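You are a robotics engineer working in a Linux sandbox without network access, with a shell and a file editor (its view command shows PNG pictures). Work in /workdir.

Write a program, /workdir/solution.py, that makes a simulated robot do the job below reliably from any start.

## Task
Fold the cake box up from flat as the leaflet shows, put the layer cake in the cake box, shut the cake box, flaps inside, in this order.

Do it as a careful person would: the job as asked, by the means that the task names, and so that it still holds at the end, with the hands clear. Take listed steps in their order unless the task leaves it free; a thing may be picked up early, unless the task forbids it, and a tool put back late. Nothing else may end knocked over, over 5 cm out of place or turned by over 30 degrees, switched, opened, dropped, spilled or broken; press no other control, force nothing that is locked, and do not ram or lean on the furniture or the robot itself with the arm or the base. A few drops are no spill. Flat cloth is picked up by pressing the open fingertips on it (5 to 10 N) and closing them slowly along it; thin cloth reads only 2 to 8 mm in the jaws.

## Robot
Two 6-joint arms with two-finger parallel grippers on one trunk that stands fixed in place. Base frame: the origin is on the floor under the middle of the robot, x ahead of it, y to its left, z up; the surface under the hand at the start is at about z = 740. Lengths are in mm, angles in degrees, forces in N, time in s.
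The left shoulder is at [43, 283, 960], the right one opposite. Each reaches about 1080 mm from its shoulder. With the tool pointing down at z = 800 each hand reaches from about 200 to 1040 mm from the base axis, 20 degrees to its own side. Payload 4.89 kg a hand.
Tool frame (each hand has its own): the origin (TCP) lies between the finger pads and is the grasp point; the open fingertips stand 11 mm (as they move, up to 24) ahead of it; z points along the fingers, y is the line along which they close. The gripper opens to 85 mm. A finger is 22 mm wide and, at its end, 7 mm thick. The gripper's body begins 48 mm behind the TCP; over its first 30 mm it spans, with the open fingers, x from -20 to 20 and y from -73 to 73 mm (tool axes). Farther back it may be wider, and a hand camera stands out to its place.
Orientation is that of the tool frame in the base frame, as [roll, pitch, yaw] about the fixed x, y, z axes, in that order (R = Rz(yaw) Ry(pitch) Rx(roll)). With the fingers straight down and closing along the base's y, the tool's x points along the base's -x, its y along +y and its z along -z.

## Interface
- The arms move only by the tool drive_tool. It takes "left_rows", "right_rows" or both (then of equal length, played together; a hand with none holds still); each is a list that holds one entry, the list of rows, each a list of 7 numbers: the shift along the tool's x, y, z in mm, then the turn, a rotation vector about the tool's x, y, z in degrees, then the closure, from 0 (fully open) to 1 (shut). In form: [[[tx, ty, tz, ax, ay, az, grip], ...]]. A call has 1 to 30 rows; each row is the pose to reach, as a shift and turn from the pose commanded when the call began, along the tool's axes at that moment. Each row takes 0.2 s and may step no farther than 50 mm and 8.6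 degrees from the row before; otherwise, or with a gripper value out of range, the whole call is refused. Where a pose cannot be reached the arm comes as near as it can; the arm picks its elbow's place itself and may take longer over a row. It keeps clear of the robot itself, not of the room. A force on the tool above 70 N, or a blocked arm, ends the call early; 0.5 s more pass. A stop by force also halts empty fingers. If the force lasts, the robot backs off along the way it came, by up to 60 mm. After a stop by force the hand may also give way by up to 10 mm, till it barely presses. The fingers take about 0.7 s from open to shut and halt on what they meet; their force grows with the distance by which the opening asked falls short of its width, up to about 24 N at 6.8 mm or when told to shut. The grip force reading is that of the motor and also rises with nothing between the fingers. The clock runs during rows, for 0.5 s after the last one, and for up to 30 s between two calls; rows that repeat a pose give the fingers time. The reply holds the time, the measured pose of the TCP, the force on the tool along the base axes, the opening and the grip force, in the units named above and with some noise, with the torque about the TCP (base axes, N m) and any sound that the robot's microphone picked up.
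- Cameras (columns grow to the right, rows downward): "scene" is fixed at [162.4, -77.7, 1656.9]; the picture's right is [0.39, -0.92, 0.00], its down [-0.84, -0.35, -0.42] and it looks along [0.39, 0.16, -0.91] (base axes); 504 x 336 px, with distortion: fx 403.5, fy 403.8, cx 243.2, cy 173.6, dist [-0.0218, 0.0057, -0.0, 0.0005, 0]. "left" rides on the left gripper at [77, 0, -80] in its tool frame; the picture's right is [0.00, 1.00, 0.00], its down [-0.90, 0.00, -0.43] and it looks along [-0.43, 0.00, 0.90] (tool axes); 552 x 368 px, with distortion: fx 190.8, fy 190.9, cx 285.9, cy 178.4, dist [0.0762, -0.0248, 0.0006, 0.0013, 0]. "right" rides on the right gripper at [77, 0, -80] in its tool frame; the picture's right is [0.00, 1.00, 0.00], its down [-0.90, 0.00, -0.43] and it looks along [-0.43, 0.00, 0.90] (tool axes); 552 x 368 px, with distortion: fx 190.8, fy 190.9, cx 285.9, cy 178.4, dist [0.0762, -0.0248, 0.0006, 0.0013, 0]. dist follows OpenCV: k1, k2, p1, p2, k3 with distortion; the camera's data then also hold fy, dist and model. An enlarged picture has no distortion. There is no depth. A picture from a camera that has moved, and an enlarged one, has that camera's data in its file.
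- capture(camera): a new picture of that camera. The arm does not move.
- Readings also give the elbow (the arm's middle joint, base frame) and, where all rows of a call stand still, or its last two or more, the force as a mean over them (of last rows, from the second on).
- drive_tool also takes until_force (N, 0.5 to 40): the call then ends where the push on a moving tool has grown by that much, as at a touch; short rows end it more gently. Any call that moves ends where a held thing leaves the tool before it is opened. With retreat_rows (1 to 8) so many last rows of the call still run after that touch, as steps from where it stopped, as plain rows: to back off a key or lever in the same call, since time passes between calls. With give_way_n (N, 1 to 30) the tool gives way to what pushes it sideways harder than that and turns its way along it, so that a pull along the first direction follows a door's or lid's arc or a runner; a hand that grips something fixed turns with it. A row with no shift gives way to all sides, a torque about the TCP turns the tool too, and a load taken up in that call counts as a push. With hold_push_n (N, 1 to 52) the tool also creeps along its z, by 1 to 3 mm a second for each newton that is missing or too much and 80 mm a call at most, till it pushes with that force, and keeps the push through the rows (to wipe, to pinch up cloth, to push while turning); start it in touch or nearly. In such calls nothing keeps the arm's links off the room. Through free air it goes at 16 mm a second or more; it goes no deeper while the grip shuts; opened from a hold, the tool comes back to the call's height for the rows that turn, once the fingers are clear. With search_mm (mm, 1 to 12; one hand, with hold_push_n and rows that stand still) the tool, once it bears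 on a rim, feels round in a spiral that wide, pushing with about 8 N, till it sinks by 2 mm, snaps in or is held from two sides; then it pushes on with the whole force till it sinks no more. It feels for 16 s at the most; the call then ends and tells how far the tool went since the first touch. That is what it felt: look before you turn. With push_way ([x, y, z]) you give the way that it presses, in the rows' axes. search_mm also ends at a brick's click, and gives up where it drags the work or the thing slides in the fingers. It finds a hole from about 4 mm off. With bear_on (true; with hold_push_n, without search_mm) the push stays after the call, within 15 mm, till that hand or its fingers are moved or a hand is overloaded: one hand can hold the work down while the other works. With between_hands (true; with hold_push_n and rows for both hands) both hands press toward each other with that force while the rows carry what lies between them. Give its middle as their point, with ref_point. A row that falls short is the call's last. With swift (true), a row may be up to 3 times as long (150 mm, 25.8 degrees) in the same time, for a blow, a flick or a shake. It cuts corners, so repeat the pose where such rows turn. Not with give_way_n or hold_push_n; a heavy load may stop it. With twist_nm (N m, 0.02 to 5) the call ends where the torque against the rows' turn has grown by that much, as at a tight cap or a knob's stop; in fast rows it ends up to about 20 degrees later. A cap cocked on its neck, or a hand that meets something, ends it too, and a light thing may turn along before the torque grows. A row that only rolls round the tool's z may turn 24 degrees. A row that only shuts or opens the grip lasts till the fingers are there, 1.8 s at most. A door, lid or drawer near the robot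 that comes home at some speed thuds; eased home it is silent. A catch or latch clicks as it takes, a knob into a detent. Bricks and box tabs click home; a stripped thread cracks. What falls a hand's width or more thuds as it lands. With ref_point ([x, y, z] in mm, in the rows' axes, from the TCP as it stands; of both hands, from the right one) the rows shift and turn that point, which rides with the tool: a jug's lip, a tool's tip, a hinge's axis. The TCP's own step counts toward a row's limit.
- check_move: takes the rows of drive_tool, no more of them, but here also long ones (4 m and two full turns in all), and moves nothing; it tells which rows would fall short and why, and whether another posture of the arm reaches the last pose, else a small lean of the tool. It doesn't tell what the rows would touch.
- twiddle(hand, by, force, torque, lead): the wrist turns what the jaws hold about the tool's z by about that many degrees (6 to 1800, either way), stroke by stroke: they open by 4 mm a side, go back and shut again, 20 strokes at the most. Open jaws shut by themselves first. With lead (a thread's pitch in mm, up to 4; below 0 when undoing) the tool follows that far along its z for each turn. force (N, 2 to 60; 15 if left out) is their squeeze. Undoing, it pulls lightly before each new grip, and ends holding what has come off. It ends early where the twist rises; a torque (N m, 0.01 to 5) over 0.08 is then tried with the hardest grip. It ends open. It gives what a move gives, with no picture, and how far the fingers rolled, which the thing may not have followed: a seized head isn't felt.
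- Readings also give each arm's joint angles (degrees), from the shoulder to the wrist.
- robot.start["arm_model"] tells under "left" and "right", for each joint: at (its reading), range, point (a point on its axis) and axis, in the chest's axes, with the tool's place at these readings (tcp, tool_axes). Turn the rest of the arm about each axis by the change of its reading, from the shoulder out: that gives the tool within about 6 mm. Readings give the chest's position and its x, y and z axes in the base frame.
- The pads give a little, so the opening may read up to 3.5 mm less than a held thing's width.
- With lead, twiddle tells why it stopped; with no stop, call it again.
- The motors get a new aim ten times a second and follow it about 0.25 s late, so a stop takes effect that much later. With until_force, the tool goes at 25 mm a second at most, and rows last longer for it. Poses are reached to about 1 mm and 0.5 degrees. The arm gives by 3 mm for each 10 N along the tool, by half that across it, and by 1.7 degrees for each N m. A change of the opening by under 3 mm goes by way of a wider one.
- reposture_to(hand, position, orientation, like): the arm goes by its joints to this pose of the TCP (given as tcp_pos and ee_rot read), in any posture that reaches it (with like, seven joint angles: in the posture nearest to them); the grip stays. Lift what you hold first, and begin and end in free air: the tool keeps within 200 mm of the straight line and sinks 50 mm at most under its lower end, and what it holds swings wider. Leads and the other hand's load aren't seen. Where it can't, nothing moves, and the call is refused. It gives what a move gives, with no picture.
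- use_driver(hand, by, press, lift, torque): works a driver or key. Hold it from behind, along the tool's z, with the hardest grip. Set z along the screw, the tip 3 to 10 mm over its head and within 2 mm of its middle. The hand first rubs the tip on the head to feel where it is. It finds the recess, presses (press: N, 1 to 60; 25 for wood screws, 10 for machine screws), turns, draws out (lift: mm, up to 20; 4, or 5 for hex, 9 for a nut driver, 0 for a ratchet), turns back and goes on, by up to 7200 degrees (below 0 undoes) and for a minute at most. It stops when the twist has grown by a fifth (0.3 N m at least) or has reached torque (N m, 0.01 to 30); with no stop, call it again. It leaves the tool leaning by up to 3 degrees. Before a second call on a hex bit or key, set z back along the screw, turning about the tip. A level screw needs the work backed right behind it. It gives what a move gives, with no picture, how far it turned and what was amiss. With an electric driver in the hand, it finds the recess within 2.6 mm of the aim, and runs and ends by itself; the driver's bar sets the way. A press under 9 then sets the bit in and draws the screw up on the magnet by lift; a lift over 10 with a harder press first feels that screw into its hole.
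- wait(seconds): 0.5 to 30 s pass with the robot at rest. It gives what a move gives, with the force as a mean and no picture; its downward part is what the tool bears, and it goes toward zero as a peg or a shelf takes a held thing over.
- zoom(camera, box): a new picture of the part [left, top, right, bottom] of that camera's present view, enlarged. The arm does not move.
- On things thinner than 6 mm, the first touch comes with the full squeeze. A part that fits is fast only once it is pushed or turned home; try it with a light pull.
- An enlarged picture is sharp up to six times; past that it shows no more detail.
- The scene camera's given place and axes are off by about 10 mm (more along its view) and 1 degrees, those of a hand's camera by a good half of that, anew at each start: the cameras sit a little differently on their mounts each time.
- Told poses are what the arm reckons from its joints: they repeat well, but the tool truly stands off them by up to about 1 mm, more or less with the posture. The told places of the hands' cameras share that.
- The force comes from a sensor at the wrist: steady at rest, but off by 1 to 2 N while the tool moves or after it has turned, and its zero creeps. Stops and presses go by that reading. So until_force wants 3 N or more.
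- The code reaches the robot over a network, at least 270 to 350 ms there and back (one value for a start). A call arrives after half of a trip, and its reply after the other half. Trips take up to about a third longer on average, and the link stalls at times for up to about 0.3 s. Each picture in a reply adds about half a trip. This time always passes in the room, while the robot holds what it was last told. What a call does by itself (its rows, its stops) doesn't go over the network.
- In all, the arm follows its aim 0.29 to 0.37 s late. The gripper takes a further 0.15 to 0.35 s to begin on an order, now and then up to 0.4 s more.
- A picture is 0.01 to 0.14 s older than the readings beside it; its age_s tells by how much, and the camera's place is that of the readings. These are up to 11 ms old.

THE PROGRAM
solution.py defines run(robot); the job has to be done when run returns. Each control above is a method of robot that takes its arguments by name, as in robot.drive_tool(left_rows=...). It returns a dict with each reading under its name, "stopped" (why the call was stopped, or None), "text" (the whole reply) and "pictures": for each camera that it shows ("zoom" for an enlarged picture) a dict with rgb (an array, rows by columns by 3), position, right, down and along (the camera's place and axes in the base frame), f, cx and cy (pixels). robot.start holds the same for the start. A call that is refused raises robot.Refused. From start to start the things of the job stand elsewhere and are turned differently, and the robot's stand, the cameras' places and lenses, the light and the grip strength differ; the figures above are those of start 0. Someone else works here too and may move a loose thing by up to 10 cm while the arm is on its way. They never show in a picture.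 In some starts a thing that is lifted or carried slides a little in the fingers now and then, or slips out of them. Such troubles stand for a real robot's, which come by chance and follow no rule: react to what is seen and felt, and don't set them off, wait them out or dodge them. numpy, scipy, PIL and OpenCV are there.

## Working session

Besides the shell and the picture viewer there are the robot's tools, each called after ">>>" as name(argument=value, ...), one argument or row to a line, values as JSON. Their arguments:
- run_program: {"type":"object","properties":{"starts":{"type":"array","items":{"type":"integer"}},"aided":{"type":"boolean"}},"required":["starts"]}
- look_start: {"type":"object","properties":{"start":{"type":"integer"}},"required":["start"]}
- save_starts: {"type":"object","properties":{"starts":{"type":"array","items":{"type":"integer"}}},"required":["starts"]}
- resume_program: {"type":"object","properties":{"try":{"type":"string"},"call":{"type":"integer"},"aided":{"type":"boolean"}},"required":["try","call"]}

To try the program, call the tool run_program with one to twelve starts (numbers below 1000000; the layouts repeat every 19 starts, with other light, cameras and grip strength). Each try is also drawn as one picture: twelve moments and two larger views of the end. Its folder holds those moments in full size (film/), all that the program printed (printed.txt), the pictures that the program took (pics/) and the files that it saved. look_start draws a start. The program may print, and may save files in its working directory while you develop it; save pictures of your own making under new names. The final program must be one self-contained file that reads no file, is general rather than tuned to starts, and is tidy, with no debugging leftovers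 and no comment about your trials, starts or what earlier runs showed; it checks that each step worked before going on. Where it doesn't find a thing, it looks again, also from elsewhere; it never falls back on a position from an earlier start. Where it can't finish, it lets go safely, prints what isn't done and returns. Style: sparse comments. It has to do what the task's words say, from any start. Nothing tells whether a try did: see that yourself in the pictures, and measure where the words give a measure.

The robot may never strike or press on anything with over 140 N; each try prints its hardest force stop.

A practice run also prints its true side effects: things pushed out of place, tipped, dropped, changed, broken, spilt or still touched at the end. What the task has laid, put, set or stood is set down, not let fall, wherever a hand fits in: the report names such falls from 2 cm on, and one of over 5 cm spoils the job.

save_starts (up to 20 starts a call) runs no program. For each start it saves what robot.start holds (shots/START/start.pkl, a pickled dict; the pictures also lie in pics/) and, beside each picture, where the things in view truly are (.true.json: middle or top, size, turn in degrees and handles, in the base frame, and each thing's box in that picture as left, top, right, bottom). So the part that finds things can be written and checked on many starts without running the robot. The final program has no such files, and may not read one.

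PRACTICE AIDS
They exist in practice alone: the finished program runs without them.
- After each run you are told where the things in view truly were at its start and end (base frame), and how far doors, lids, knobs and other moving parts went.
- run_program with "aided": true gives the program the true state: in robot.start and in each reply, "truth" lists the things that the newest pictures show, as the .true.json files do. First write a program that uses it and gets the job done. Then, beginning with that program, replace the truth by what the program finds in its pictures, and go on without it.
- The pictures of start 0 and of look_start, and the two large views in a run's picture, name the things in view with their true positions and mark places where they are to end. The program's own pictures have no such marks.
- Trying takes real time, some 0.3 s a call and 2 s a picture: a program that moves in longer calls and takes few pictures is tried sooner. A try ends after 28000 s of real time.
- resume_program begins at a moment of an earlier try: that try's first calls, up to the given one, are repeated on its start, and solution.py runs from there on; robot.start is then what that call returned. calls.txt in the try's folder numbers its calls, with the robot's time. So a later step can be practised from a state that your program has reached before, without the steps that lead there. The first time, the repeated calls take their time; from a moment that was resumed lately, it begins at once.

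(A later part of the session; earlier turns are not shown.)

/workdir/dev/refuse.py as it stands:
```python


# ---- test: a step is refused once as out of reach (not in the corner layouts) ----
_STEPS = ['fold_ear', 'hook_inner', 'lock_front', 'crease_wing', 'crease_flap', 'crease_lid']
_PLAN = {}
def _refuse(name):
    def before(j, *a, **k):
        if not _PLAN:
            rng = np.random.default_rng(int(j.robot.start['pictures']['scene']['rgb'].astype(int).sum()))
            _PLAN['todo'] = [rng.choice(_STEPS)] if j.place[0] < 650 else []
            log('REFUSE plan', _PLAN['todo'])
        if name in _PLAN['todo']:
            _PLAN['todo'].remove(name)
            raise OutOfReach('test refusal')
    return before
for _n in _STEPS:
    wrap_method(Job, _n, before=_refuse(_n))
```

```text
truly, at the end (base frame, mm): cake box inside top [779.0, 152.0, 742.0], turned 80.0 degrees; cake box lid middle [778.0, 152.0, 783.0], turned to 88.1 degrees (shut 90.0, open 0.0); cake box right lid wing middle [796.0, 238.0, 768.0], turned to 87.3 degrees (shut 90.0, open 0.0); cake box left lid wing middle [765.0, 64.0, 768.0], turned to 87.3 degrees (shut 90.0, open 0.0); cake box right side middle [796.0, 241.0, 762.0], turned to 88.9 degrees (shut 90.0, open 0.0); cake box left side middle [764.0, 61.0, 762.0], turned to 88.9 degrees (shut 90.0, open 0.0); cake box wall top middle [827.0, 143.0, 783.0], turned to 85.3 degrees (shut 90.0, open 0.0); cake box back wall middle [732.0, 160.0, 762.0], turned to 91.3 degrees (shut 90.0, open 0.0); cake box inner wall middle [824.0, 143.0, 763.0], turned to 93.7 degrees (shut 90.0, open 0.0); cake box front wall middle [829.0, 142.0, 762.0], turned to 89.3 degrees (shut 90.0, open 0.0); cake board middle [625.0, -81.0,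 746.0], turned -53.0 degrees; box leaflet middle [1043.0, -116.0, 873.0], turned -136.0 degrees
truly, parts that move: cake box inner wall turns from 90 (shut) to 0 (open) degrees: -0 at the start, -0 to 148.2 on the way, 93.7 at the end; cake box right front ear turns from 90 (shut) to 0 (open) degrees: -0 at the start, -37.1 to 137.2 on the way, 89.5 at the end; cake box wall top turns from 90 (shut) to 0 (open) degrees: -0 at the start, -0 to 87.5 on the way, 85.3 at the end; cake box front wall turns from 90 (shut) to 0 (open) degrees: -0 at the start, -0.1 to 90.6 on the way, 89.3 at the end; cake box right lid wing turns from 90 (shut) to 0 (open) degrees: 0 at the start, -4.2 to 100.2 on the way, 87.3 at the end; cake box right side turns from 90 (shut) to 0 (open) degrees: -0 at the start, -0.1 to 153.5 on the way, 88.9 at the end; cake box left front ear turns from 90 (shut) to 0 (open) degrees: -0 at the start, -32.9 to 139.5 on the way, 89.5 at the end; cake box left side turns from 90 (shut) to 0 (open) degrees: -0 at the start, -0 to 152.5 on the way, 88.9 at the end
The box is folded up and shut, with the cake in it.

start 53: the program ran to its end; ended at 534 s after 278 calls; force stops 0; side effects: none; picture: runs/070_start53/film.png
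truly, at the start (base frame, mm): cake box middle [801.0, 126.0, 741.0], turned -23.0 degrees; layer cake middle [673.0, -142.0, 767.0], turned -156.0 degrees; cake box inside top [802.0, 127.0, 742.0], turned -23.0 degrees; cake board middle [673.0, -142.0, 746.0], turned -160.0 degrees; cake box left lid wing middle [760.0, 295.0, 741.0], turned to 0.0 degrees (shut 90.0, open 0.0); cake box left side middle [698.0, 169.0, 741.0], turned to -0.0 degrees (shut 90.0, open 0.0); cake box inner wall middle [756.0, 17.0, 741.0], turned to -0.0 degrees (shut 90.0, open 0.0); cake box wall top middle [765.0, 39.0, 741.0], turned to -0.0 degrees (shut 90.0, open 0.0); cake box back wall middle [828.0, 191.0, 741.0], turned to 0.0 degrees (shut 90.0, open 0.0); cake box left front ear middle [670.0, 100.0, 741.0], turned to -0.0 degrees (shut 90.0, open 0.0); cake box lid middle [854.0, 253.0, 741.0], turned to 0.0 degrees (shut 90.0, open 0.0); cake box lid flap middle [878.0, 311.0, 741.0], turned to 0.0 degrees (shut 90.0, open 0.0); cake box front wall middle [774.0, 60.0, 741.0], turned to -0.0 degrees (shut 90.0, open 0.0); cake box right front ear middle [876.0, 14.0, 741.0], turned to -0.0 degrees (shut 90.0, open 0.0); cake box right lid wing middle [950.0, 216.0, 741.0], turned to 0.0 degrees (shut 90.0, open 0.0); cake box right side middle [905.0, 82.0, 741.0], turned to -0.0 degrees (shut 90.0, open 0.0)
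truly, at the end (base frame, mm): cake box inside top [723.0, 125.0, 742.0], turned 109.0 degrees; cake box lid middle [721.0, 125.0, 784.0], turned to 86.9 degrees (shut 90.0, open 0.0); cake box right lid wing middle [695.0, 209.0, 769.0], turned to 87.2 degrees (shut 90.0, open 0.0); cake box left lid wing middle [753.0, 42.0, 769.0], turned to 87.3 degrees (shut 90.0, open 0.0); cake box right side middle [694.0, 212.0, 762.0], turned to 89.0 degrees (shut 90.0, open 0.0); cake box left side middle [754.0, 39.0, 762.0], turned to 89.0 degrees (shut 90.0, open 0.0); cake box wall top middle [769.0, 141.0, 783.0], turned to 88.1 degrees (shut 90.0, open 0.0); cake box back wall middle [677.0, 110.0, 762.0], turned to 91.2 degrees (shut 90.0, open 0.0); cake box front wall middle [771.0, 142.0, 762.0], turned to 89.3 degrees (shut 90.0, open 0.0); cake board middle [673.0, -142.0, 746.0], turned -160.0 degrees
truly, parts that move: cake box left lid wing turns from 90 (shut) to 0 (open) degrees: 0 at the start, -0.1 to 103.3 on the way, 87.3 at the end; cake box left side turns from 90 (shut) to 0 (open) degrees: -0 at the start, -0 to 154.4 on the way, 89 at the end; cake box inner wall turns from 90 (shut) to 0 (open) degrees: -0 at the start, -0 to 148 on the way, 90.9 at the end; cake box wall top turns from 90 (shut) to 0 (open) degrees: -0 at the start, -0 to 90.3 on the way, 88.1 at the end; cake box back wall turns from 90 (shut) to 0 (open) degrees: 0 at the start, -1.5 to 92.1 on the way, 91.2 at the end; cake box left front ear turns from 90 (shut) to 0 (open) degrees: -0 at the start, -40.6 to 140 on the way, 89.5 at the end; cake box lid turns from 90 (shut) to 0 (open) degrees: 0 at the start, 0 to 97 on the way, 86.9 at the end; cake box lid flap turns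 from 90 (shut) to 0 (open) degrees: 0 at the start, 0 to 153.5 on the way, 93.3 at the end
The box is folded up and shut, with the cake in it.

start 72: the program ran to its end; ended at 545 s after 279 calls; force stops 0; side effects: none; picture: runs/070_start72/film.png
truly, at the start (base frame, mm): cake box middle [801.0, 126.0, 741.0], turned -23.0 degrees; layer cake middle [673.0, -142.0, 767.0], turned -156.0 degrees; cake box inside top [802.0, 127.0, 742.0], turned -23.0 degrees; cake box left side middle [698.0, 169.0, 741.0], turned to -0.0 degrees (shut 90.0, open 0.0); cake board middle [673.0, -142.0, 746.0], turned -160.0 degrees; cake box left lid wing middle [760.0, 295.0, 741.0], turned to 0.0 degrees (shut 90.0, open 0.0); cake box left front ear middle [670.0, 100.0, 741.0], turned to -0.0 degrees (shut 90.0, open 0.0); cake box back wall middle [828.0, 191.0, 741.0], turned to 0.0 degrees (shut 90.0, open 0.0); cake box lid middle [854.0, 253.0, 741.0], turned to 0.0 degrees (shut 90.0, open 0.0); cake box front wall middle [774.0, 60.0, 741.0], turned to -0.0 degrees (shut 90.0, open 0.0); cake box lid flap middle [878.0, 311.0, 741.0], turned to 0.0 degrees (shut 90.0, open 0.0); cake box wall top middle [765.0, 39.0, 741.0], turned to -0.0 degrees (shut 90.0, open 0.0); cake box inner wall middle [756.0, 17.0, 741.0], turned to -0.0 degrees (shut 90.0, open 0.0); cake box right lid wing middle [950.0, 216.0, 741.0], turned to 0.0 degrees (shut 90.0, open 0.0); cake box right side middle [905.0, 82.0, 741.0], turned to -0.0 degrees (shut 90.0, open 0.0)
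truly, at the end (base frame, mm): cake box inside top [718.0, 128.0, 742.0], turned 108.0 degrees; cake box lid middle [717.0, 127.0, 783.0], turned to 88.1 degrees (shut 90.0, open 0.0); cake box left lid wing middle [747.0, 44.0, 768.0], turned to 87.3 degrees (shut 90.0, open 0.0); cake box right lid wing middle [692.0, 212.0, 768.0], turned to 87.3 degrees (shut 90.0, open 0.0); cake box left side middle [748.0, 41.0, 762.0], turned to 89.3 degrees (shut 90.0, open 0.0); cake box right side middle [691.0, 215.0, 762.0], turned to 89.3 degrees (shut 90.0, open 0.0); cake box wall top middle [764.0, 143.0, 783.0], turned to 91.6 degrees (shut 90.0, open 0.0); cake box back wall middle [673.0, 113.0, 762.0], turned to 91.2 degrees (shut 90.0, open 0.0); cake box front wall middle [767.0, 144.0, 762.0], turned to 89.3 degrees (shut 90.0, open 0.0); cake board middle [673.0, -142.0, 746.0], turned -160.0 degrees
truly, parts that move: cake box left side turns from 90 (shut) to 0 (open) degrees: -0 at the start, -0 to 154.5 on the way, 89.3 at the end; cake box left lid wing turns from 90 (shut) to 0 (open) degrees: 0 at the start, -0.1 to 100.6 on the way, 87.3 at the end; cake box left front ear turns from 90 (shut) to 0 (open) degrees: -0 at the start, -41.4 to 142.1 on the way, 89.5 at the end; cake box back wall turns from 90 (shut) to 0 (open) degrees: 0 at the start, -0.7 to 92.1 on the way, 91.2 at the end; cake box lid turns from 90 (shut) to 0 (open) degrees: 0 at the start, 0 to 97.1 on the way, 88.1 at the end; cake box front wall turns from 90 (shut) to 0 (open) degrees: -0 at the start, -0.2 to 90.6 on the way, 89.3 at the end; cake box lid flap turns from 90 (shut) to 0 (open) degrees: 0 at the start, 0 to 153.5 on the way, 92.3 at the end; cake box wall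 top turns from 90 (shut) to 0 (open) degrees: -0 at the start, -0 to 93.7 on the way, 91.6 at the end
The box is folded up and shut, with the cake in it.

start 85: the program ran to its end; ended at 576 s after 303 calls; force stops 0; side effects: none; picture: runs/070_start85/film.png
truly, at the start (base frame, mm): cake box middle [369.0, 84.0, 741.0], turned -12.0 degrees; layer cake middle [384.0, -264.0, 767.0], turned -54.0 degrees; cake box inside top [369.0, 85.0, 742.0], turned -12.0 degrees; box leaflet middle [659.0, 187.0, 873.0], turned -92.0 degrees; cake box right lid wing middle [499.0, 199.0, 741.0], turned to 0.0 degrees (shut 90.0, open 0.0); cake box lid middle [398.0, 218.0, 741.0], turned to 0.0 degrees (shut 90.0, open 0.0); cake box lid flap middle [411.0, 280.0, 741.0], turned to 0.0 degrees (shut 90.0, open 0.0); cake box back wall middle [384.0, 153.0, 741.0], turned to 0.0 degrees (shut 90.0, open 0.0); cake box right side middle [478.0, 60.0, 741.0], turned to -0.0 degrees (shut 90.0, open 0.0); cake box left lid wing middle [298.0, 243.0, 741.0], turned to 0.0 degrees (shut 90.0, open 0.0); cake box right front ear middle [462.0, -13.0, 741.0], turned to -0.0 degrees (shut 90.0, open 0.0); cake box front wall middle [354.0, 15.0, 741.0], turned to -0.0 degrees (shut 90.0, open 0.0); cake box wall top middle [349.0, -8.0, 741.0], turned to -0.0 degrees (shut 90.0, open 0.0); cake box left side middle [259.0, 108.0, 741.0], turned to -0.0 degrees (shut 90.0, open 0.0); cake box inner wall middle [344.0, -31.0, 741.0], turned to -0.0 degrees (shut 90.0, open 0.0); cake board middle [384.0, -264.0, 746.0], turned -58.0 degrees
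truly, at the end (base frame, mm): cake box inside top [463.0, 69.0, 742.0], turned 95.0 degrees; cake box lid middle [462.0, 69.0, 783.0], turned to 88.5 degrees (shut 90.0, open 0.0); cake box right lid wing middle [456.0, 157.0, 768.0], turned to 87.3 degrees (shut 90.0, open 0.0); cake box left lid wing middle [472.0, -19.0, 768.0], turned to 87.3 degrees (shut 90.0, open 0.0); cake box right side middle [456.0, 160.0, 762.0], turned to 89.2 degrees (shut 90.0, open 0.0); cake box left side middle [472.0, -22.0, 762.0], turned to 89.2 degrees (shut 90.0, open 0.0); cake box wall top middle [512.0, 73.0, 783.0], turned to 91.0 degrees (shut 90.0, open 0.0); cake box back wall middle [415.0, 64.0, 762.0], turned to 91.2 degrees (shut 90.0, open 0.0); cake box front wall middle [514.0, 73.0, 762.0], turned to 89.3 degrees (shut 90.0, open 0.0); box leaflet middle [661.0, 187.0, 873.0], turned -91.0 degrees; cake board middle [384.0, -264.0, 746.0], turned -58.0 degrees
truly, parts that move: cake box right lid wing turns from 90 (shut) to 0 (open) degrees: 0 at the start, 0 to 94.9 on the way, 87.3 at the end; cake box lid turns from 90 (shut) to 0 (open) degrees: 0 at the start, 0 to 100.8 on the way, 88.5 at the end; cake box lid flap turns from 90 (shut) to 0 (open) degrees: 0 at the start, 0 to 153.8 on the way, 91.9 at the end; cake box back wall turns from 90 (shut) to 0 (open) degrees: 0 at the start, -1.3 to 92.1 on the way, 91.2 at the end; cake box right side turns from 90 (shut) to 0 (open) degrees: -0 at the start, -0 to 157.3 on the way, 89.2 at the end; cake box left lid wing turns from 90 (shut) to 0 (open) degrees: 0 at the start, 0 to 103.4 on the way, 87.3 at the end; cake box right front ear turns from 90 (shut) to 0 (open) degrees: -0 at the start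, -52.1 to 146.6 on the way, 89.5 at the end; cake box front wall turns from 90 (shut) to 0 (open) degrees: -0 at the start, -0.1 to 90.6 on the way, 89.3 at the end
creasing the lid: test refusal
The box is folded up and shut, with the cake in it.

start 77: the program ran to its end; ended at 564 s after 300 calls; force stops 0; side effects: none; picture: runs/070_start77/film.png
truly, at the start (base frame, mm): cake box middle [358.0, 244.0, 741.0], turned -68.0 degrees; layer cake middle [419.0, -29.0, 767.0], turned 81.0 degrees; cake box inside top [359.0, 244.0, 742.0], turned -68.0 degrees; cake board middle [419.0, -29.0, 746.0], turned 77.0 degrees; cake box left lid wing middle [448.0, 392.0, 741.0], turned to 0.0 degrees (shut 90.0, open 0.0); cake box lid middle [485.0, 296.0, 741.0], turned to 0.0 degrees (shut 90.0, open 0.0); cake box lid flap middle [543.0, 321.0, 741.0], turned to 0.0 degrees (shut 90.0, open 0.0); cake box right lid wing middle [527.0, 203.0, 741.0], turned to 0.0 degrees (shut 90.0, open 0.0); cake box right side middle [400.0, 140.0, 741.0], turned to -0.0 degrees (shut 90.0, open 0.0); cake box left side middle [315.0, 348.0, 741.0], turned to -0.0 degrees (shut 90.0, open 0.0); cake box back wall middle [423.0, 271.0, 741.0], turned to 0.0 degrees (shut 90.0, open 0.0); box leaflet middle [719.0, 265.0, 873.0], turned -78.0 degrees; cake box right front ear middle [332.0, 112.0, 741.0], turned to -0.0 degrees (shut 90.0, open 0.0); cake box left front ear middle [247.0, 319.0, 741.0], turned to -0.0 degrees (shut 90.0, open 0.0); cake box front wall middle [292.0, 217.0, 741.0], turned to -0.0 degrees (shut 90.0, open 0.0); cake box wall top middle [271.0, 208.0, 741.0], turned to -0.0 degrees (shut 90.0, open 0.0)
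truly, at the end (base frame, mm): cake box inside top [487.0, 185.0, 742.0], turned 82.0 degrees; cake box lid middle [485.0, 185.0, 783.0], turned to 88.2 degrees (shut 90.0, open 0.0); cake box right lid wing middle [501.0, 272.0, 768.0], turned to 87.3 degrees (shut 90.0, open 0.0); cake box left lid wing middle [475.0, 97.0, 768.0], turned to 87.3 degrees (shut 90.0, open 0.0); cake box right side middle [501.0, 275.0, 762.0], turned to 88.9 degrees (shut 90.0, open 0.0); cake box left side middle [475.0, 94.0, 762.0], turned to 88.9 degrees (shut 90.0, open 0.0); cake box wall top middle [535.0, 178.0, 783.0], turned to 85.1 degrees (shut 90.0, open 0.0); cake box back wall middle [439.0, 191.0, 762.0], turned to 91.2 degrees (shut 90.0, open 0.0); cake box inner wall middle [532.0, 178.0, 763.0], turned to 93.9 degrees (shut 90.0, open 0.0); cake box front wall middle [537.0, 177.0, 762.0], turned to 89.3 degrees (shut 90.0, open 0.0); cake board middle [419.0, -29.0, 746.0], turned 77.0 degrees; box leaflet middle [719.0, 265.0, 873.0], turned -78.0 degrees
truly, parts that move: cake box left lid wing turns from 90 (shut) to 0 (open) degrees: 0 at the start, 0 to 102 on the way, 87.3 at the end; cake box lid turns from 90 (shut) to 0 (open) degrees: 0 at the start, 0 to 97.2 on the way, 88.2 at the end; cake box lid flap turns from 90 (shut) to 0 (open) degrees: 0 at the start, 0 to 153.3 on the way, 92.2 at the end; cake box right lid wing turns from 90 (shut) to 0 (open) degrees: 0 at the start, 0 to 95.4 on the way, 87.3 at the end; cake box right side turns from 90 (shut) to 0 (open) degrees: -0 at the start, -0 to 155.4 on the way, 88.9 at the end; cake box left side turns from 90 (shut) to 0 (open) degrees: -0 at the start, -0 to 155.8 on the way, 88.9 at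 the end; cake box back wall turns from 90 (shut) to 0 (open) degrees: 0 at the start, -1.5 to 92.1 on the way, 91.2 at the end; cake box right front ear turns from 90 (shut) to 0 (open) degrees: -0 at the start, -44.1 to 143.9 on the way, 89.5 at the end
folding the ears in: test refusal
The box is folded up and shut, with the cake in it.

start 83: the program ran to its end; ended at 555 s after 291 calls; force stops 0; side effects: none; picture: runs/070_start83/film.png
truly, at the start (base frame, mm): cake box middle [406.0, 194.0, 741.0], turned -108.0 degrees; layer cake middle [422.0, -131.0, 767.0], turned 176.0 degrees; cake box inside top [407.0, 193.0, 742.0], turned -108.0 degrees; cake board middle [422.0, -131.0, 746.0], turned 172.0 degrees; cake box left lid wing middle [572.0, 247.0, 741.0], turned to 0.0 degrees (shut 90.0, open 0.0); cake box left side middle [441.0, 300.0, 741.0], turned to -0.0 degrees (shut 90.0, open 0.0); cake box right lid wing middle [507.0, 52.0, 741.0], turned to 0.0 degrees (shut 90.0, open 0.0); cake box left front ear middle [371.0, 323.0, 741.0], turned to -0.0 degrees (shut 90.0, open 0.0); box leaflet middle [730.0, 160.0, 873.0], turned -90.0 degrees; cake box lid flap middle [597.0, 131.0, 741.0], turned to 0.0 degrees (shut 90.0, open 0.0); cake box lid middle [537.0, 151.0, 741.0], turned to 0.0 degrees (shut 90.0, open 0.0); cake box back wall middle [473.0, 172.0, 741.0], turned to 0.0 degrees (shut 90.0, open 0.0); cake box right side middle [371.0, 87.0, 741.0], turned to -0.0 degrees (shut 90.0, open 0.0); cake box front wall middle [339.0, 216.0, 741.0], turned to -0.0 degrees (shut 90.0, open 0.0)
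truly, at the end (base frame, mm): cake box inside top [455.0, 98.0, 742.0], turned 94.0 degrees; cake box lid middle [454.0, 98.0, 783.0], turned to 88.5 degrees (shut 90.0, open 0.0); cake box left lid wing middle [463.0, 10.0, 768.0], turned to 87.4 degrees (shut 90.0, open 0.0); cake box right lid wing middle [450.0, 186.0, 768.0], turned to 87.4 degrees (shut 90.0, open 0.0); cake box left side middle [463.0, 7.0, 762.0], turned to 89.3 degrees (shut 90.0, open 0.0); cake box right side middle [450.0, 189.0, 762.0], turned to 89.3 degrees (shut 90.0, open 0.0); cake box wall top middle [504.0, 101.0, 783.0], turned to 92.7 degrees (shut 90.0, open 0.0); cake box back wall middle [408.0, 94.0, 762.0], turned to 91.2 degrees (shut 90.0, open 0.0); cake box front wall middle [506.0, 101.0, 762.0], turned to 89.3 degrees (shut 90.0, open 0.0); cake board middle [422.0, -131.0, 746.0], turned 172.0 degrees; box leaflet middle [730.0, 160.0, 873.0], turned -90.0 degrees
truly, parts that move: cake box left lid wing turns from 90 (shut) to 0 (open) degrees: 0 at the start, 0 to 96.3 on the way, 87.4 at the end; cake box left side turns from 90 (shut) to 0 (open) degrees: -0 at the start, -0 to 156.4 on the way, 89.3 at the end; cake box right lid wing turns from 90 (shut) to 0 (open) degrees: 0 at the start, 0 to 101.6 on the way, 87.4 at the end; cake box left front ear turns from 90 (shut) to 0 (open) degrees: -0 at the start, -48.3 to 144.4 on the way, 89.5 at the end; cake box lid flap turns from 90 (shut) to 0 (open) degrees: 0 at the start, 0 to 153.6 on the way, 91.9 at the end; cake box lid turns from 90 (shut) to 0 (open) degrees: 0 at the start, -0.1 to 98 on the way, 88.5 at the end; cake box back wall turns from 90 (shut) to 0 (open) degrees: 0 at the start,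 -1.5 to 92.1 on the way, 91.2 at the end; cake box right side turns from 90 (shut) to 0 (open) degrees: -0 at the start, -0.1 to 155.8 on the way, 89.3 at the end
folding the ears in: test refusal
The box is folded up and shut, with the cake in it.

start 87: the program ran to its end; ended at 567 s after 289 calls; force stops 0; side effects: none; picture: runs/070_start87/film.png
truly, at the start (base frame, mm): cake box middle [410.0, 248.0, 741.0], turned -153.0 degrees; layer cake middle [470.0, -252.0, 767.0], turned -147.0 degrees; cake box inside top [411.0, 247.0, 742.0], turned -153.0 degrees; cake box lid flap middle [503.0, 70.0, 741.0], turned to 0.0 degrees (shut 90.0, open 0.0); box leaflet middle [716.0, 193.0, 873.0], turned -96.0 degrees; cake box lid middle [474.0, 126.0, 741.0], turned to 0.0 degrees (shut 90.0, open 0.0); cake board middle [470.0, -252.0, 746.0], turned -151.0 degrees; cake box left front ear middle [475.0, 366.0, 741.0], turned to -0.0 degrees (shut 90.0, open 0.0); cake box right lid wing middle [384.0, 76.0, 741.0], turned to 0.0 degrees (shut 90.0, open 0.0); cake box left side middle [510.0, 300.0, 741.0], turned to -0.0 degrees (shut 90.0, open 0.0); cake box left lid wing middle [566.0, 171.0, 741.0], turned to 0.0 degrees (shut 90.0, open 0.0); cake box back wall middle [443.0, 186.0, 741.0], turned to 0.0 degrees (shut 90.0, open 0.0); cake box front wall middle [377.0, 311.0, 741.0], turned to -0.0 degrees (shut 90.0, open 0.0); cake box wall top middle [367.0, 332.0, 741.0], turned to -0.0 degrees (shut 90.0, open 0.0); cake box inner wall middle [356.0, 352.0, 741.0], turned to -0.0 degrees (shut 90.0, open 0.0)
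truly, at the end (base frame, mm): cake box inside top [510.0, 45.0, 742.0], turned 92.0 degrees; cake box lid middle [508.0, 45.0, 783.0], turned to 88.8 degrees (shut 90.0, open 0.0); cake box right lid wing middle [509.0, 133.0, 768.0], turned to 87.4 degrees (shut 90.0, open 0.0); cake box left lid wing middle [514.0, -43.0, 768.0], turned to 87.4 degrees (shut 90.0, open 0.0); cake box right side middle [508.0, 136.0, 762.0], turned to 89.3 degrees (shut 90.0, open 0.0); cake box left side middle [514.0, -46.0, 762.0], turned to 89.3 degrees (shut 90.0, open 0.0); cake box wall top middle [559.0, 47.0, 783.0], turned to 92.1 degrees (shut 90.0, open 0.0); cake box back wall middle [462.0, 44.0, 762.0], turned to 91.2 degrees (shut 90.0, open 0.0); cake box inner wall middle [556.0, 46.0, 762.0], turned to 86.9 degrees (shut 90.0, open 0.0); cake box front wall middle [561.0, 47.0, 762.0], turned to 89.3 degrees (shut 90.0, open 0.0); box leaflet middle [716.0, 193.0, 873.0], turned -96.0 degrees; cake board middle [470.0, -252.0, 746.0], turned -151.0 degrees
truly, parts that move: cake box lid flap turns from 90 (shut) to 0 (open) degrees: 0 at the start, 0 to 153.3 on the way, 91.6 at the end; cake box lid turns from 90 (shut) to 0 (open) degrees: 0 at the start, -0.1 to 99.6 on the way, 88.8 at the end; cake box left front ear turns from 90 (shut) to 0 (open) degrees: -0 at the start, -47.2 to 140.5 on the way, 89.5 at the end; cake box right lid wing turns from 90 (shut) to 0 (open) degrees: 0 at the start, 0 to 98.8 on the way, 87.4 at the end; cake box left side turns from 90 (shut) to 0 (open) degrees: -0 at the start, -0 to 156 on the way, 89.3 at the end; cake box left lid wing turns from 90 (shut) to 0 (open) degrees: 0 at the start, 0 to 100.1 on the way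, 87.4 at the end; cake box back wall turns from 90 (shut) to 0 (open) degrees: 0 at the start, -2 to 92.1 on the way, 91.2 at the end; cake box front wall turns from 90 (shut) to 0 (open) degrees: -0 at the start, -0.1 to 90.6 on the way, 89.3 at the end
creasing the lid: test refusal
The box is folded up and shut, with the cake in it.

start 74: the program ran to its end; ended at 552 s after 288 calls; force stops 0; side effects: none; picture: runs/070_start74/film.png
truly, at the start (base frame, mm): cake box middle [468.0, 143.0, 741.0], turned 78.0 degrees; layer cake middle [568.0, -209.0, 767.0], turned 155.0 degrees; cake box inside top [467.0, 143.0, 742.0], turned 78.0 degrees; cake board middle [568.0, -209.0, 746.0], turned 151.0 degrees; cake box right side middle [492.0, 252.0, 741.0], turned to -0.0 degrees (shut 90.0, open 0.0); cake box right front ear middle [564.0, 236.0, 741.0], turned to -0.0 degrees (shut 90.0, open 0.0); box leaflet middle [726.0, 147.0, 873.0], turned -88.0 degrees; cake box right lid wing middle [353.0, 273.0, 741.0], turned to 0.0 degrees (shut 90.0, open 0.0); cake box front wall middle [537.0, 128.0, 741.0], turned to -0.0 degrees (shut 90.0, open 0.0); cake box wall top middle [560.0, 123.0, 741.0], turned to -0.0 degrees (shut 90.0, open 0.0); cake box inner wall middle [582.0, 118.0, 741.0], turned to -0.0 degrees (shut 90.0, open 0.0); cake box back wall middle [399.0, 158.0, 741.0], turned to 0.0 degrees (shut 90.0, open 0.0); cake box lid middle [333.0, 172.0, 741.0], turned to 0.0 degrees (shut 90.0, open 0.0)
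truly, at the end (base frame, mm): cake box inside top [508.0, 45.0, 742.0], turned 92.0 degrees; cake box lid middle [506.0, 45.0, 782.0], turned to 90.8 degrees (shut 90.0, open 0.0); cake box right lid wing middle [506.0, 133.0, 767.0], turned to 87.3 degrees (shut 90.0, open 0.0); cake box left lid wing middle [511.0, -43.0, 767.0], turned to 87.3 degrees (shut 90.0, open 0.0); cake box right side middle [506.0, 136.0, 762.0], turned to 88.9 degrees (shut 90.0, open 0.0); cake box left side middle [512.0, -47.0, 762.0], turned to 88.9 degrees (shut 90.0, open 0.0); cake box wall top middle [557.0, 46.0, 783.0], turned to 85.0 degrees (shut 90.0, open 0.0); cake box back wall middle [460.0, 43.0, 762.0], turned to 90.4 degrees (shut 90.0, open 0.0); cake box inner wall middle [554.0, 46.0, 763.0], turned to 94.0 degrees (shut 90.0, open 0.0); cake box front wall middle [559.0, 46.0, 762.0], turned to 89.3 degrees (shut 90.0, open 0.0); box leaflet middle [726.0, 147.0, 873.0], turned -88.0 degrees; cake board middle [568.0, -209.0, 746.0], turned 151.0 degrees
truly, parts that move: cake box right side turns from 90 (shut) to 0 (open) degrees: -0 at the start, -0 to 156.2 on the way, 88.9 at the end; cake box right front ear turns from 90 (shut) to 0 (open) degrees: -0 at the start, -47.5 to 142.8 on the way, 89.5 at the end; cake box right lid wing turns from 90 (shut) to 0 (open) degrees: 0 at the start, 0 to 101 on the way, 87.3 at the end; cake box front wall turns from 90 (shut) to 0 (open) degrees: -0 at the start, -0.2 to 90.7 on the way, 89.3 at the end; cake box wall top turns from 90 (shut) to 0 (open) degrees: -0 at the start, -0 to 87.3 on the way, 85 at the end; cake box inner wall turns from 90 (shut) to 0 (open) degrees: -0 at the start, -0 to 148.7 on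 the way, 94 at the end; cake box back wall turns from 90 (shut) to 0 (open) degrees: 0 at the start, -2.1 to 92.1 on the way, 90.4 at the end; cake box lid turns from 90 (shut) to 0 (open) degrees: 0 at the start, -0.1 to 96.7 on the way, 90.8 at the end
creasing the lid's flap: test refusal
The box is folded up and shut, with the cake in it.

start 80: the program ran to its end; ended at 563 s after 294 calls; force stops 0; side effects: none; picture: runs/070_start80/film.png
truly, at the start (base frame, mm): cake box middle [503.0, 224.0, 741.0], turned -149.0 degrees; layer cake middle [541.0, -186.0, 767.0], turned 53.0 degrees; cake box inside top [504.0, 223.0, 742.0], turned -149.0 degrees; cake board middle [541.0, -186.0, 746.0], turned 49.0 degrees; cake box lid flap middle [607.0, 53.0, 741.0], turned to 0.0 degrees (shut 90.0, open 0.0); cake box left front ear middle [560.0, 346.0, 741.0], turned to -0.0 degrees (shut 90.0, open 0.0); cake box right lid wing middle [488.0, 51.0, 741.0], turned to 0.0 degrees (shut 90.0, open 0.0); cake box left side middle [599.0, 282.0, 741.0], turned to -0.0 degrees (shut 90.0, open 0.0); cake box inner wall middle [442.0, 324.0, 741.0], turned to -0.0 degrees (shut 90.0, open 0.0); cake box lid middle [574.0, 107.0, 741.0], turned to 0.0 degrees (shut 90.0, open 0.0); cake box wall top middle [454.0, 305.0, 741.0], turned to -0.0 degrees (shut 90.0, open 0.0); box leaflet middle [802.0, 284.0, 873.0], turned -88.0 degrees; cake box front wall middle [466.0, 285.0, 741.0], turned to -0.0 degrees (shut 90.0, open 0.0); cake box left lid wing middle [664.0, 157.0, 741.0], turned to 0.0 degrees (shut 90.0, open 0.0); cake box back wall middle [540.0, 164.0, 741.0], turned to 0.0 degrees (shut 90.0, open 0.0); cake box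 right front ear middle [369.0, 230.0, 741.0], turned to -0.0 degrees (shut 90.0, open 0.0)
truly, at the end (base frame, mm): cake box inside top [576.0, 104.0, 742.0], turned 92.0 degrees; cake box lid middle [574.0, 104.0, 783.0], turned to 88.4 degrees (shut 90.0, open 0.0); cake box right lid wing middle [574.0, 192.0, 768.0], turned to 87.3 degrees (shut 90.0, open 0.0); cake box left lid wing middle [580.0, 16.0, 768.0], turned to 87.3 degrees (shut 90.0, open 0.0); cake box right side middle [574.0, 195.0, 762.0], turned to 89.0 degrees (shut 90.0, open 0.0); cake box left side middle [580.0, 12.0, 762.0], turned to 89.0 degrees (shut 90.0, open 0.0); cake box wall top middle [625.0, 105.0, 783.0], turned to 87.1 degrees (shut 90.0, open 0.0); cake box back wall middle [528.0, 102.0, 762.0], turned to 91.1 degrees (shut 90.0, open 0.0); cake box inner wall middle [622.0, 105.0, 763.0], turned to 91.9 degrees (shut 90.0, open 0.0); cake box front wall middle [627.0, 106.0, 762.0], turned to 89.3 degrees (shut 90.0, open 0.0); box leaflet middle [802.0, 284.0, 873.0], turned -88.0 degrees; cake board middle [541.0, -186.0, 746.0], turned 49.0 degrees
truly, parts that move: cake box lid flap turns from 90 (shut) to 0 (open) degrees: 0 at the start, 0 to 153.9 on the way, 91.9 at the end; cake box left front ear turns from 90 (shut) to 0 (open) degrees: -0 at the start, -49.6 to 143.4 on the way, 89.5 at the end; cake box right lid wing turns from 90 (shut) to 0 (open) degrees: 0 at the start, 0 to 100.3 on the way, 87.3 at the end; cake box left side turns from 90 (shut) to 0 (open) degrees: -0 at the start, -0 to 156.8 on the way, 89 at the end; cake box inner wall turns from 90 (shut) to 0 (open) degrees: -0 at the start, -0 to 148.8 on the way, 91.9 at the end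; cake box lid turns from 90 (shut) to 0 (open) degrees: 0 at the start, -0.1 to 95.1 on the way, 88.4 at the end; cake box wall top turns from 90 (shut) to 0 (open) degrees: -0 at the start, -0.1 to 89.2 on the way, 87.1 at the end; cake box front wall turns from 90 (shut) to 0 (open) degrees: -0 at the start, -0.1 to 90.6 on the way, 89.3 at the end
creasing the lid's wings: test refusal
The box is folded up and shut, with the cake in it.
```

```bash
cd /workdir; for r in runs/070_*; do echo -n "${r#runs/070_start}: "; grep -E '^(fold_side|slide|fold_ear|hook_inner|raise_front|lock_front|crease_wing|crease_flap|put_cake|crease_lid|stand_back|tuck_lid|push_home)' $r/log.txt | awk '{c[$1]++} END {split("fold_side:2 slide:1 fold_ear:2 hook_inner:1 raise_front:1 lock_front:1 crease_wing:2 crease_flap:1 put_cake:1 crease_lid:1 stand_back:0 tuck_lid:1 push_home:1",a," "); for(i in a){split(a[i],b,":"); if(c[b[1]]+0!=b[2]) printf "%s=%d ",b[1],c[b[1]]}}'; grep '^end' $r/log.txt | sed 's/.*back/back/'; done; grep -B8 -A8 'glance FAILED' runs/070_start1172/log.txt | cut -c1-200
```

```text
108: slide=2 back=91 lid=88 w+=87 w-=87 flap=92
1172: slide=2 tuck_lid=2 back=91 lid=89 w+=87 w-=87 flap=92
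127: slide=3 crease_lid=2 back=91 lid=88 w+=87 w-=87 flap=92
53: back=91 lid=87 w+=87 w-=87 flap=93
72: back=91 lid=88 w+=87 w-=87 flap=92
74: slide=2 back=90 lid=91 w+=87 w-=87 flap=90
77: slide=3 back=91 lid=88 w+=87 w-=87 flap=92
80: slide=2 back=91 lid=88 w+=87 w-=87 flap=92
83: slide=2 back=91 lid=88 w+=87 w-=87 flap=92
85: slide=3 back=91 lid=88 w+=87 w-=87 flap=92
87: slide=2 back=91 lid=89 w+=87 w-=87 flap=92
89: slide=2 lock_front=2 back=91 lid=88 w+=87 w-=87 flap=92
    go r[-2.7 8.0 0.1] err[-0.1 0.5 -0.2] back=-1 w+=43 w-=44 flap=90
    catch off -0.7 d -4.0 z 1.0 at 0.3 in -26 f[-2.7 8.0 0.1]
    go r[-0.3 0.9 0.1] err[0.9 0.7 -0.2] back=67 lid=32 w+=43 w-=44 flap=83
    go r[-0.6 0.9 0.3] err[0.9 0.7 -0.2] back=92 lid=46 w+=43 w-=44 flap=83
    go r[0.7 0.2 1.9] err[0.7 1.7 -0.2] back=93 lid=67 w+=17 w-=17 flap=83
    go r[-0.4 -0.6 -0.1] err[0.7 1.7 -0.2] back=93 lid=34 w+=32 w-=32 flap=83
  look #257 t499 [777.5 137.5 77.1] err[0.6 -9.6 0.1] sh0.76 ridge=92/85 inner=87/94 w+=36/32 w-=35/32 flap=79/83 back=76/93 lid=54/34
tuck_lid [] #257
    glance FAILED #261 the box is no longer where it was share 0.75 err[1.0 -1.4 0.8] was err[0.6 -9.6 0.1] s+=89 s-=89 e+=90 e-=90 front=89 ridge=85 inner=94 back=93 lid=34 w+=32 w-=32 flap=83
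PRINT tucking the flaps in: the box is no longer where it was
  look #265 t512 [768.3 139.8 77.3] err[0.8 -0.1 0.3] sh0.97 ridge=92/85 inner=87/94 w+=33/32 w-=32/32 flap=78/83 back=90/93 lid=37/34
tuck_lid [] #265
    glance lr err[0.2 -1.1 0.4] d1.2 sh0.98 n406
    guide [89.8 37.0 62.0 62.0 0.6 -25.0] l[-2.5 -2.9 -1.4] r[-1.2 -0.9 -1.9] err[0.8 -0.1 0.3] back=93 lid=34 w+=32 w-=32 flap=83
    guide [89.8 37.0 68.0 62.0 0.6] l[-0.4 0.0 0.6] r[-0.1 0.7 0.2] err[0.8 -0.1 0.3] back=92 lid=35 w+=32 w-=35 flap=83
    guide [89.8 37.0 68.0 41.0] l[2.7 0.9 0.0] r[-2.4 0.1 1.0] err[0.6 0.9 -0.7] back=92 lid=36 w+=99 w-=103 flap=83
    guide [52.0 95.0 47.5 41.0] l[1.9 0.0 1.8] r[-1.1 -1.0 0.7] err[0.6 0.9 0.3] back=39 lid=105 w+=99 w-=103 flap=83
```

```bash
cd /workdir; for r in runs/070_* runs/063_*; do echo -n "${r#runs/}: "; awk '/^crease_lid/{f=1} f&&/  look/{print; f=0}' $r/log.txt | sed 's/.*err/err/; s/ridge=[0-9/]* inner=[0-9/]* //' ; done; echo; sed -n '/^crease_lid/,/^tuck_lid/p' runs/070_start127/log.txt | cut -c1-170; sed -n '/^lock_front/,/^crease_wing/p' runs/070_start89/log.txt | cut -c1-190 | head -24
```

```text
070_start108: err[0.8 -1.3 -0.3] sh0.98 w+=36/32 w-=36/32 flap=83/83 back=45/50 lid=39/33
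070_start1172: err[0.6 -9.6 0.1] sh0.76 w+=36/32 w-=35/32 flap=79/83 back=76/93 lid=54/34
070_start127: err[0.4 -1.5 -0.2] sh0.98 w+=44/43 w-=46/44 flap=84/82 back=1/-0 lid=7/8
err[0.5 -1.9 0.5] sh0.99 w+=37/32 w-=35/32 flap=84/82 back=48/49 lid=35/33
070_start53: err[1.7 -1.0 -0.4] sh0.97 w+=37/32 w-=36/32 flap=81/81 back=47/50 lid=36/33
070_start72: err[0.2 0.5 0.1] sh0.99 w+=37/32 w-=36/32 flap=83/81 back=50/50 lid=34/33
070_start74: err[-0.7 0.6 0.1] sh0.97 w+=35/33 w-=36/33 flap=82/82 back=48/50 lid=35/32
070_start77: err[1.1 -0.1 -0.7] sh0.97 w+=36/33 w-=34/33 flap=81/81 back=49/49 lid=33/32
070_start80: err[-0.1 -0.4 -0.4] sh1.00 w+=37/33 w-=36/33 flap=81/81 back=47/49 lid=35/33
070_start83: err[-0.5 -0.2 0.3] sh0.99 w+=37/33 w-=37/33 flap=81/72 back=47/49 lid=34/33
070_start85: err[1.6 0.7 -0.2] sh1.00 w+=37/33 w-=35/33 flap=82/81 back=50/49 lid=32/33
070_start87: err[0.7 -2.0 -0.5] sh0.99 w+=36/33 w-=36/33 flap=82/81 back=49/49 lid=33/33
070_start89: err[0.6 -0.6 -0.3] sh0.99 w+=37/33 w-=35/32 flap=82/82 back=47/49 lid=36/33
063_start1145: err[0.8 1.4 -0.7] sh1.00 w+=39/33 w-=36/33 flap=82/81 back=48/50 lid=35/32
063_start1151: err[1.2 0.4 0.0] sh0.99 w+=36/34 w-=34/34 flap=82/81 back=37/33 lid=39/43
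063_start1155: err[1.0 -0.2 -0.5] sh1.00 w+=38/33 w-=34/32 flap=84/82 back=53/50 lid=30/34
063_start33: err[-0.8 -1.5 -0.3] sh0.99 w+=35/33 w-=36/33 flap=83/84 back=49/50 lid=33/33
063_start34: err[1.2 0.6 -0.4] sh0.98 w+=36/33 w-=35/33 flap=80/81 back=35/35 lid=43/43
063_start35: err[1.4 -0.6 -0.5] sh0.98 w+=38/33 w-=35/32 flap=81/74 back=49/50 lid=33/33
063_start36: err[-0.9 0.1 -0.3] sh1.00 w+=36/33 w-=36/33 flap=82/81 back=48/50 lid=35/33
063_start39: err[0.1 1.2 -0.3] sh0.97 w+=37/33 w-=37/33 flap=83/81 back=46/50 lid=39/33
063_start42: err[0.4 -1.2 -0.1] sh0.99 w+=36/34 w-=34/34 flap=82/81 back=38/34 lid=38/42
063_start44: err[0.7 -0.8 -0.3] sh0.99 w+=35/34 w-=36/34 flap=81/81 back=37/35 lid=39/41
063_start48: err[1.8 -0.9 -0.7] sh0.99 w+=36/33 w-=36/34 flap=84/84 back=35/33 lid=40/43
063_start52: err[-0.2 0.4 0.1] sh0.98 w+=46/44 w-=47/44 flap=84/82 back=6/3 lid=-8/-2
err[-0.0 0.8 -0.5] sh0.98 w+=47/44 w-=47/44 flap=83/82 back=2/5 lid=2/-2
err[0.5 0.3 0.4] sh0.99 w+=48/44 w-=47/44 flap=83/82 back=4/7 lid=2/-2
err[0.5 0.1 -0.1] sh0.99 w+=35/34 w-=34/34 flap=83/83 back=32/28 lid=46/51

crease_lid [] #250
    glance lr err[-1.2 -2.6 0.1] d1.2 sh0.97 n304
    go r[0.9 1.2 4.3] err[-0.2 -2.0 0.2] w+=44 w-=44 flap=81
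    go r[-0.3 -0.3 -0.2] err[-0.2 -2.0 0.2] w+=44 w-=44 flap=81
    go r[-2.9 8.3 1.3] err[-0.2 -2.0 0.2] back=-1 w+=44 w-=44 flap=93
    catch off 1.8 d -2.2 z 1.0 at 1.1 in -24 f[-2.9 8.3 1.3]
    go r[0.2 -0.3 0.2] err[-0.4 -1.0 0.2] back=-0 lid=8 w+=43 w-=44 flap=82
    go r[-0.3 -0.4 0.1] err[-0.4 -1.0 0.2] back=-0 lid=8 w+=43 w-=44 flap=82
    go r[-0.3 0.0 0.1] err[-0.4 -1.0 -0.8] lid=8 w+=43 w-=44 flap=82
    go r[-0.2 0.1 0.3] err[-0.4 -1.0 -0.8] lid=8 w+=43 w-=44 flap=82
  look #267 t495 [775.6 149.1 78.8] err[0.4 -1.5 -0.2] sh0.98 ridge=92/86 inner=87/94 w+=44/43 w-=46/44 flap=84/82 back=1/-0 lid=7/8
crease_lid [] #267
    glance lr err[-0.5 -2.0 -0.5] d1.0 sh0.95 n295
    go r[0.7 1.8 5.1] err[0.4 -1.5 -0.2] lid=8 w+=43 w-=44 flap=82
    go r[-0.2 -0.4 -0.3] err[0.4 -1.5 -0.2] lid=8 w+=43 w-=44 flap=82
    go r[-0.4 2.8 -0.1] err[0.4 -1.5 -0.2] back=-2 lid=12 w+=43 w-=44 flap=86
    go r[-2.0 6.1 0.9] err[0.4 -1.5 -0.2] back=-2 lid=12 w+=43 w-=44 flap=86
    catch off -0.2 d -3.6 z 1.0 at 0.8 in -24 f[-2.0 6.1 0.9]
    go r[0.6 -0.3 -0.7] err[0.4 -1.5 -0.2] back=69 lid=30 w+=43 w-=44 flap=82
    go r[0.2 -0.2 0.2] err[0.4 -1.5 -0.2] back=92 lid=47 w+=43 w-=44 flap=82
    go r[0.9 -0.4 1.0] err[0.2 -0.5 -0.2] back=92 lid=68 w+=16 w-=16 flap=82
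    go r[0.4 -1.1 -0.6] err[0.2 -0.5 -0.2] back=49 lid=33 w+=32 w-=32 flap=82
  look #285 t532 [777.0 149.2 79.5] err[0.5 -1.9 0.5] sh0.99 ridge=92/85 inner=87/94 w+=37/32 w-=35/32 flap=84/82 back=48/49 lid=35/33
tuck_lid [] #285
lock_front [] #124
    glance lr err[0.8 1.1 -0.5] d0.9 sh0.93 n228
    squared err[-0.4 0.2 -0.4] s+=80 s-=80 e+=78 e-=74 front=38 ridge=4 inner=75
    glance lr err[0.9 1.8 -0.3] d2.1 sh0.94 n462
    go right w54.4/54.1 g0 l[-0.0 0.2 -0.6] r[1.2 2.0 0.4] err[-0.4 0.2 -0.4] s+=80 s-=80 e+=78 e-=74 front=38 ridge=4 inner=75
    go left w54.4/54.1 g0 l[-0.2 0.5 -1.4] r[-3.3 1.4 23.5] err[-0.4 0.2 -0.4] s+=80 s-=80 e+=78 e-=74 front=38 ridge=4 inner=75
    go left w26.4/26.1 g1 l[-0.9 -1.7 3.8] r[-2.3 2.2 24.2] err[-0.4 0.2 -0.4] s+=78 s-=77 e+=90 e-=94 front=64 ridge=5 inner=96
    go left w27.6/26.9 g1 l[-1.5 -1.5 1.8] r[-2.6 1.9 24.6] err[-0.4 0.2 -0.4] s+=84 s-=84 e+=89 e-=89 front=87 ridge=5 inner=103
    go left w6.8/5.5 g8 l[-2.5 3.7 6.9] r[-0.8 1.7 25.0] err[-0.4 1.2 -0.4] s+=88 s-=88 e+=90 e-=90 front=91 ridge=51 inner=126
    go left w6.0/0.0 g33 l[0.4 0.9 3.4] r[-1.1 1.6 25.4] err[-0.4 1.2 -0.4] s+=88 s-=88 e+=90 e-=90 front=91 ridge=52 inner=128
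    go left w10.4/9.0 g1 l[-1.3 4.3 1.3] r[-1.1 1.5 25.7] err[-0.4 1.2 -0.4] s+=88 s-=88 e+=90 e-=90 front=90 ridge=40 inner=128
    go left w6.4/6.0 g14 l[-3.6 -0.3 2.3] r[-1.1 1.6 25.6] err[-0.4 1.2 -0.4] s+=88 s-=88 e+=90 e-=90 front=91 ridge=51 inner=128
    go right w6.0/6.0 g14 l[-0.3 1.1 2.2] r[-0.1 2.7 6.7] err[-1.4 0.1 -0.4] s+=88 s-=88 e+=90 e-=90 front=91 ridge=54 inner=125
    go right w6.0/6.0 g14 l[-0.0 0.4 2.2] r[-1.2 1.6 16.1] err[-1.4 0.1 -0.4] s+=88 s-=88 e+=90 e-=90 front=91 ridge=54 inner=125
    go right w6.0/6.0 g14 l[0.6 0.6 2.1] r[-0.8 0.8 25.9] err[-1.4 0.1 -0.4] s+=88 s-=88 e+=90 e-=90 front=91 ridge=55 inner=124
    go right w6.4/6.0 g14 l[0.7 0.8 2.3] r[-1.9 0.4 34.2] err[-1.4 0.1 -0.4] s+=88 s-=88 e+=90 e-=90 front=90 ridge=61 inner=119
    go right w6.4/6.0 g16 l[0.7 0.1 2.1] r[-1.1 0.8 37.8] err[-1.4 0.1 -0.4] s+=89 s-=89 e+=90 e-=90 front=90 ridge=76 inner=104
    go right w6.4/6.0 g16 l[1.1 -0.0 2.5] r[-1.6 2.1 45.8] err[-1.4 0.1 -0.4] s+=89 s-=89 e+=90 e-=90 front=90 ridge=78 inner=102
    go right w6.4/6.0 g16 l[-0.4 2.0 2.2] r[0.3 0.5 -0.3] err[-1.4 0.1 -0.4] s+=89 s-=89 e+=90 e-=90 front=90 ridge=79 inner=102
    go left w29.6/30.0 g0 l[-0.7 2.5 2.5] r[0.5 0.1 -0.1] err[-1.7 4.1 0.6] s+=88 s-=88 e+=89 e-=89 front=87 ridge=50 inner=94
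  look #157 t283 [714.8 139.5 84.1] err[0.5 0.3 0.1] sh0.95 s-=90/86 e-=80/85 s+=89/86 e+=80/85 ridge=6/39 inner=82/74 front=57/52
lock_front [] #157
    glance lr err[0.1 0.7 -0.2] d0.6 sh1.00 n232
    squared err[-0.5 0.2 0.1] s+=86 s-=86 e+=84 e-=84 front=51 ridge=39 inner=74
```

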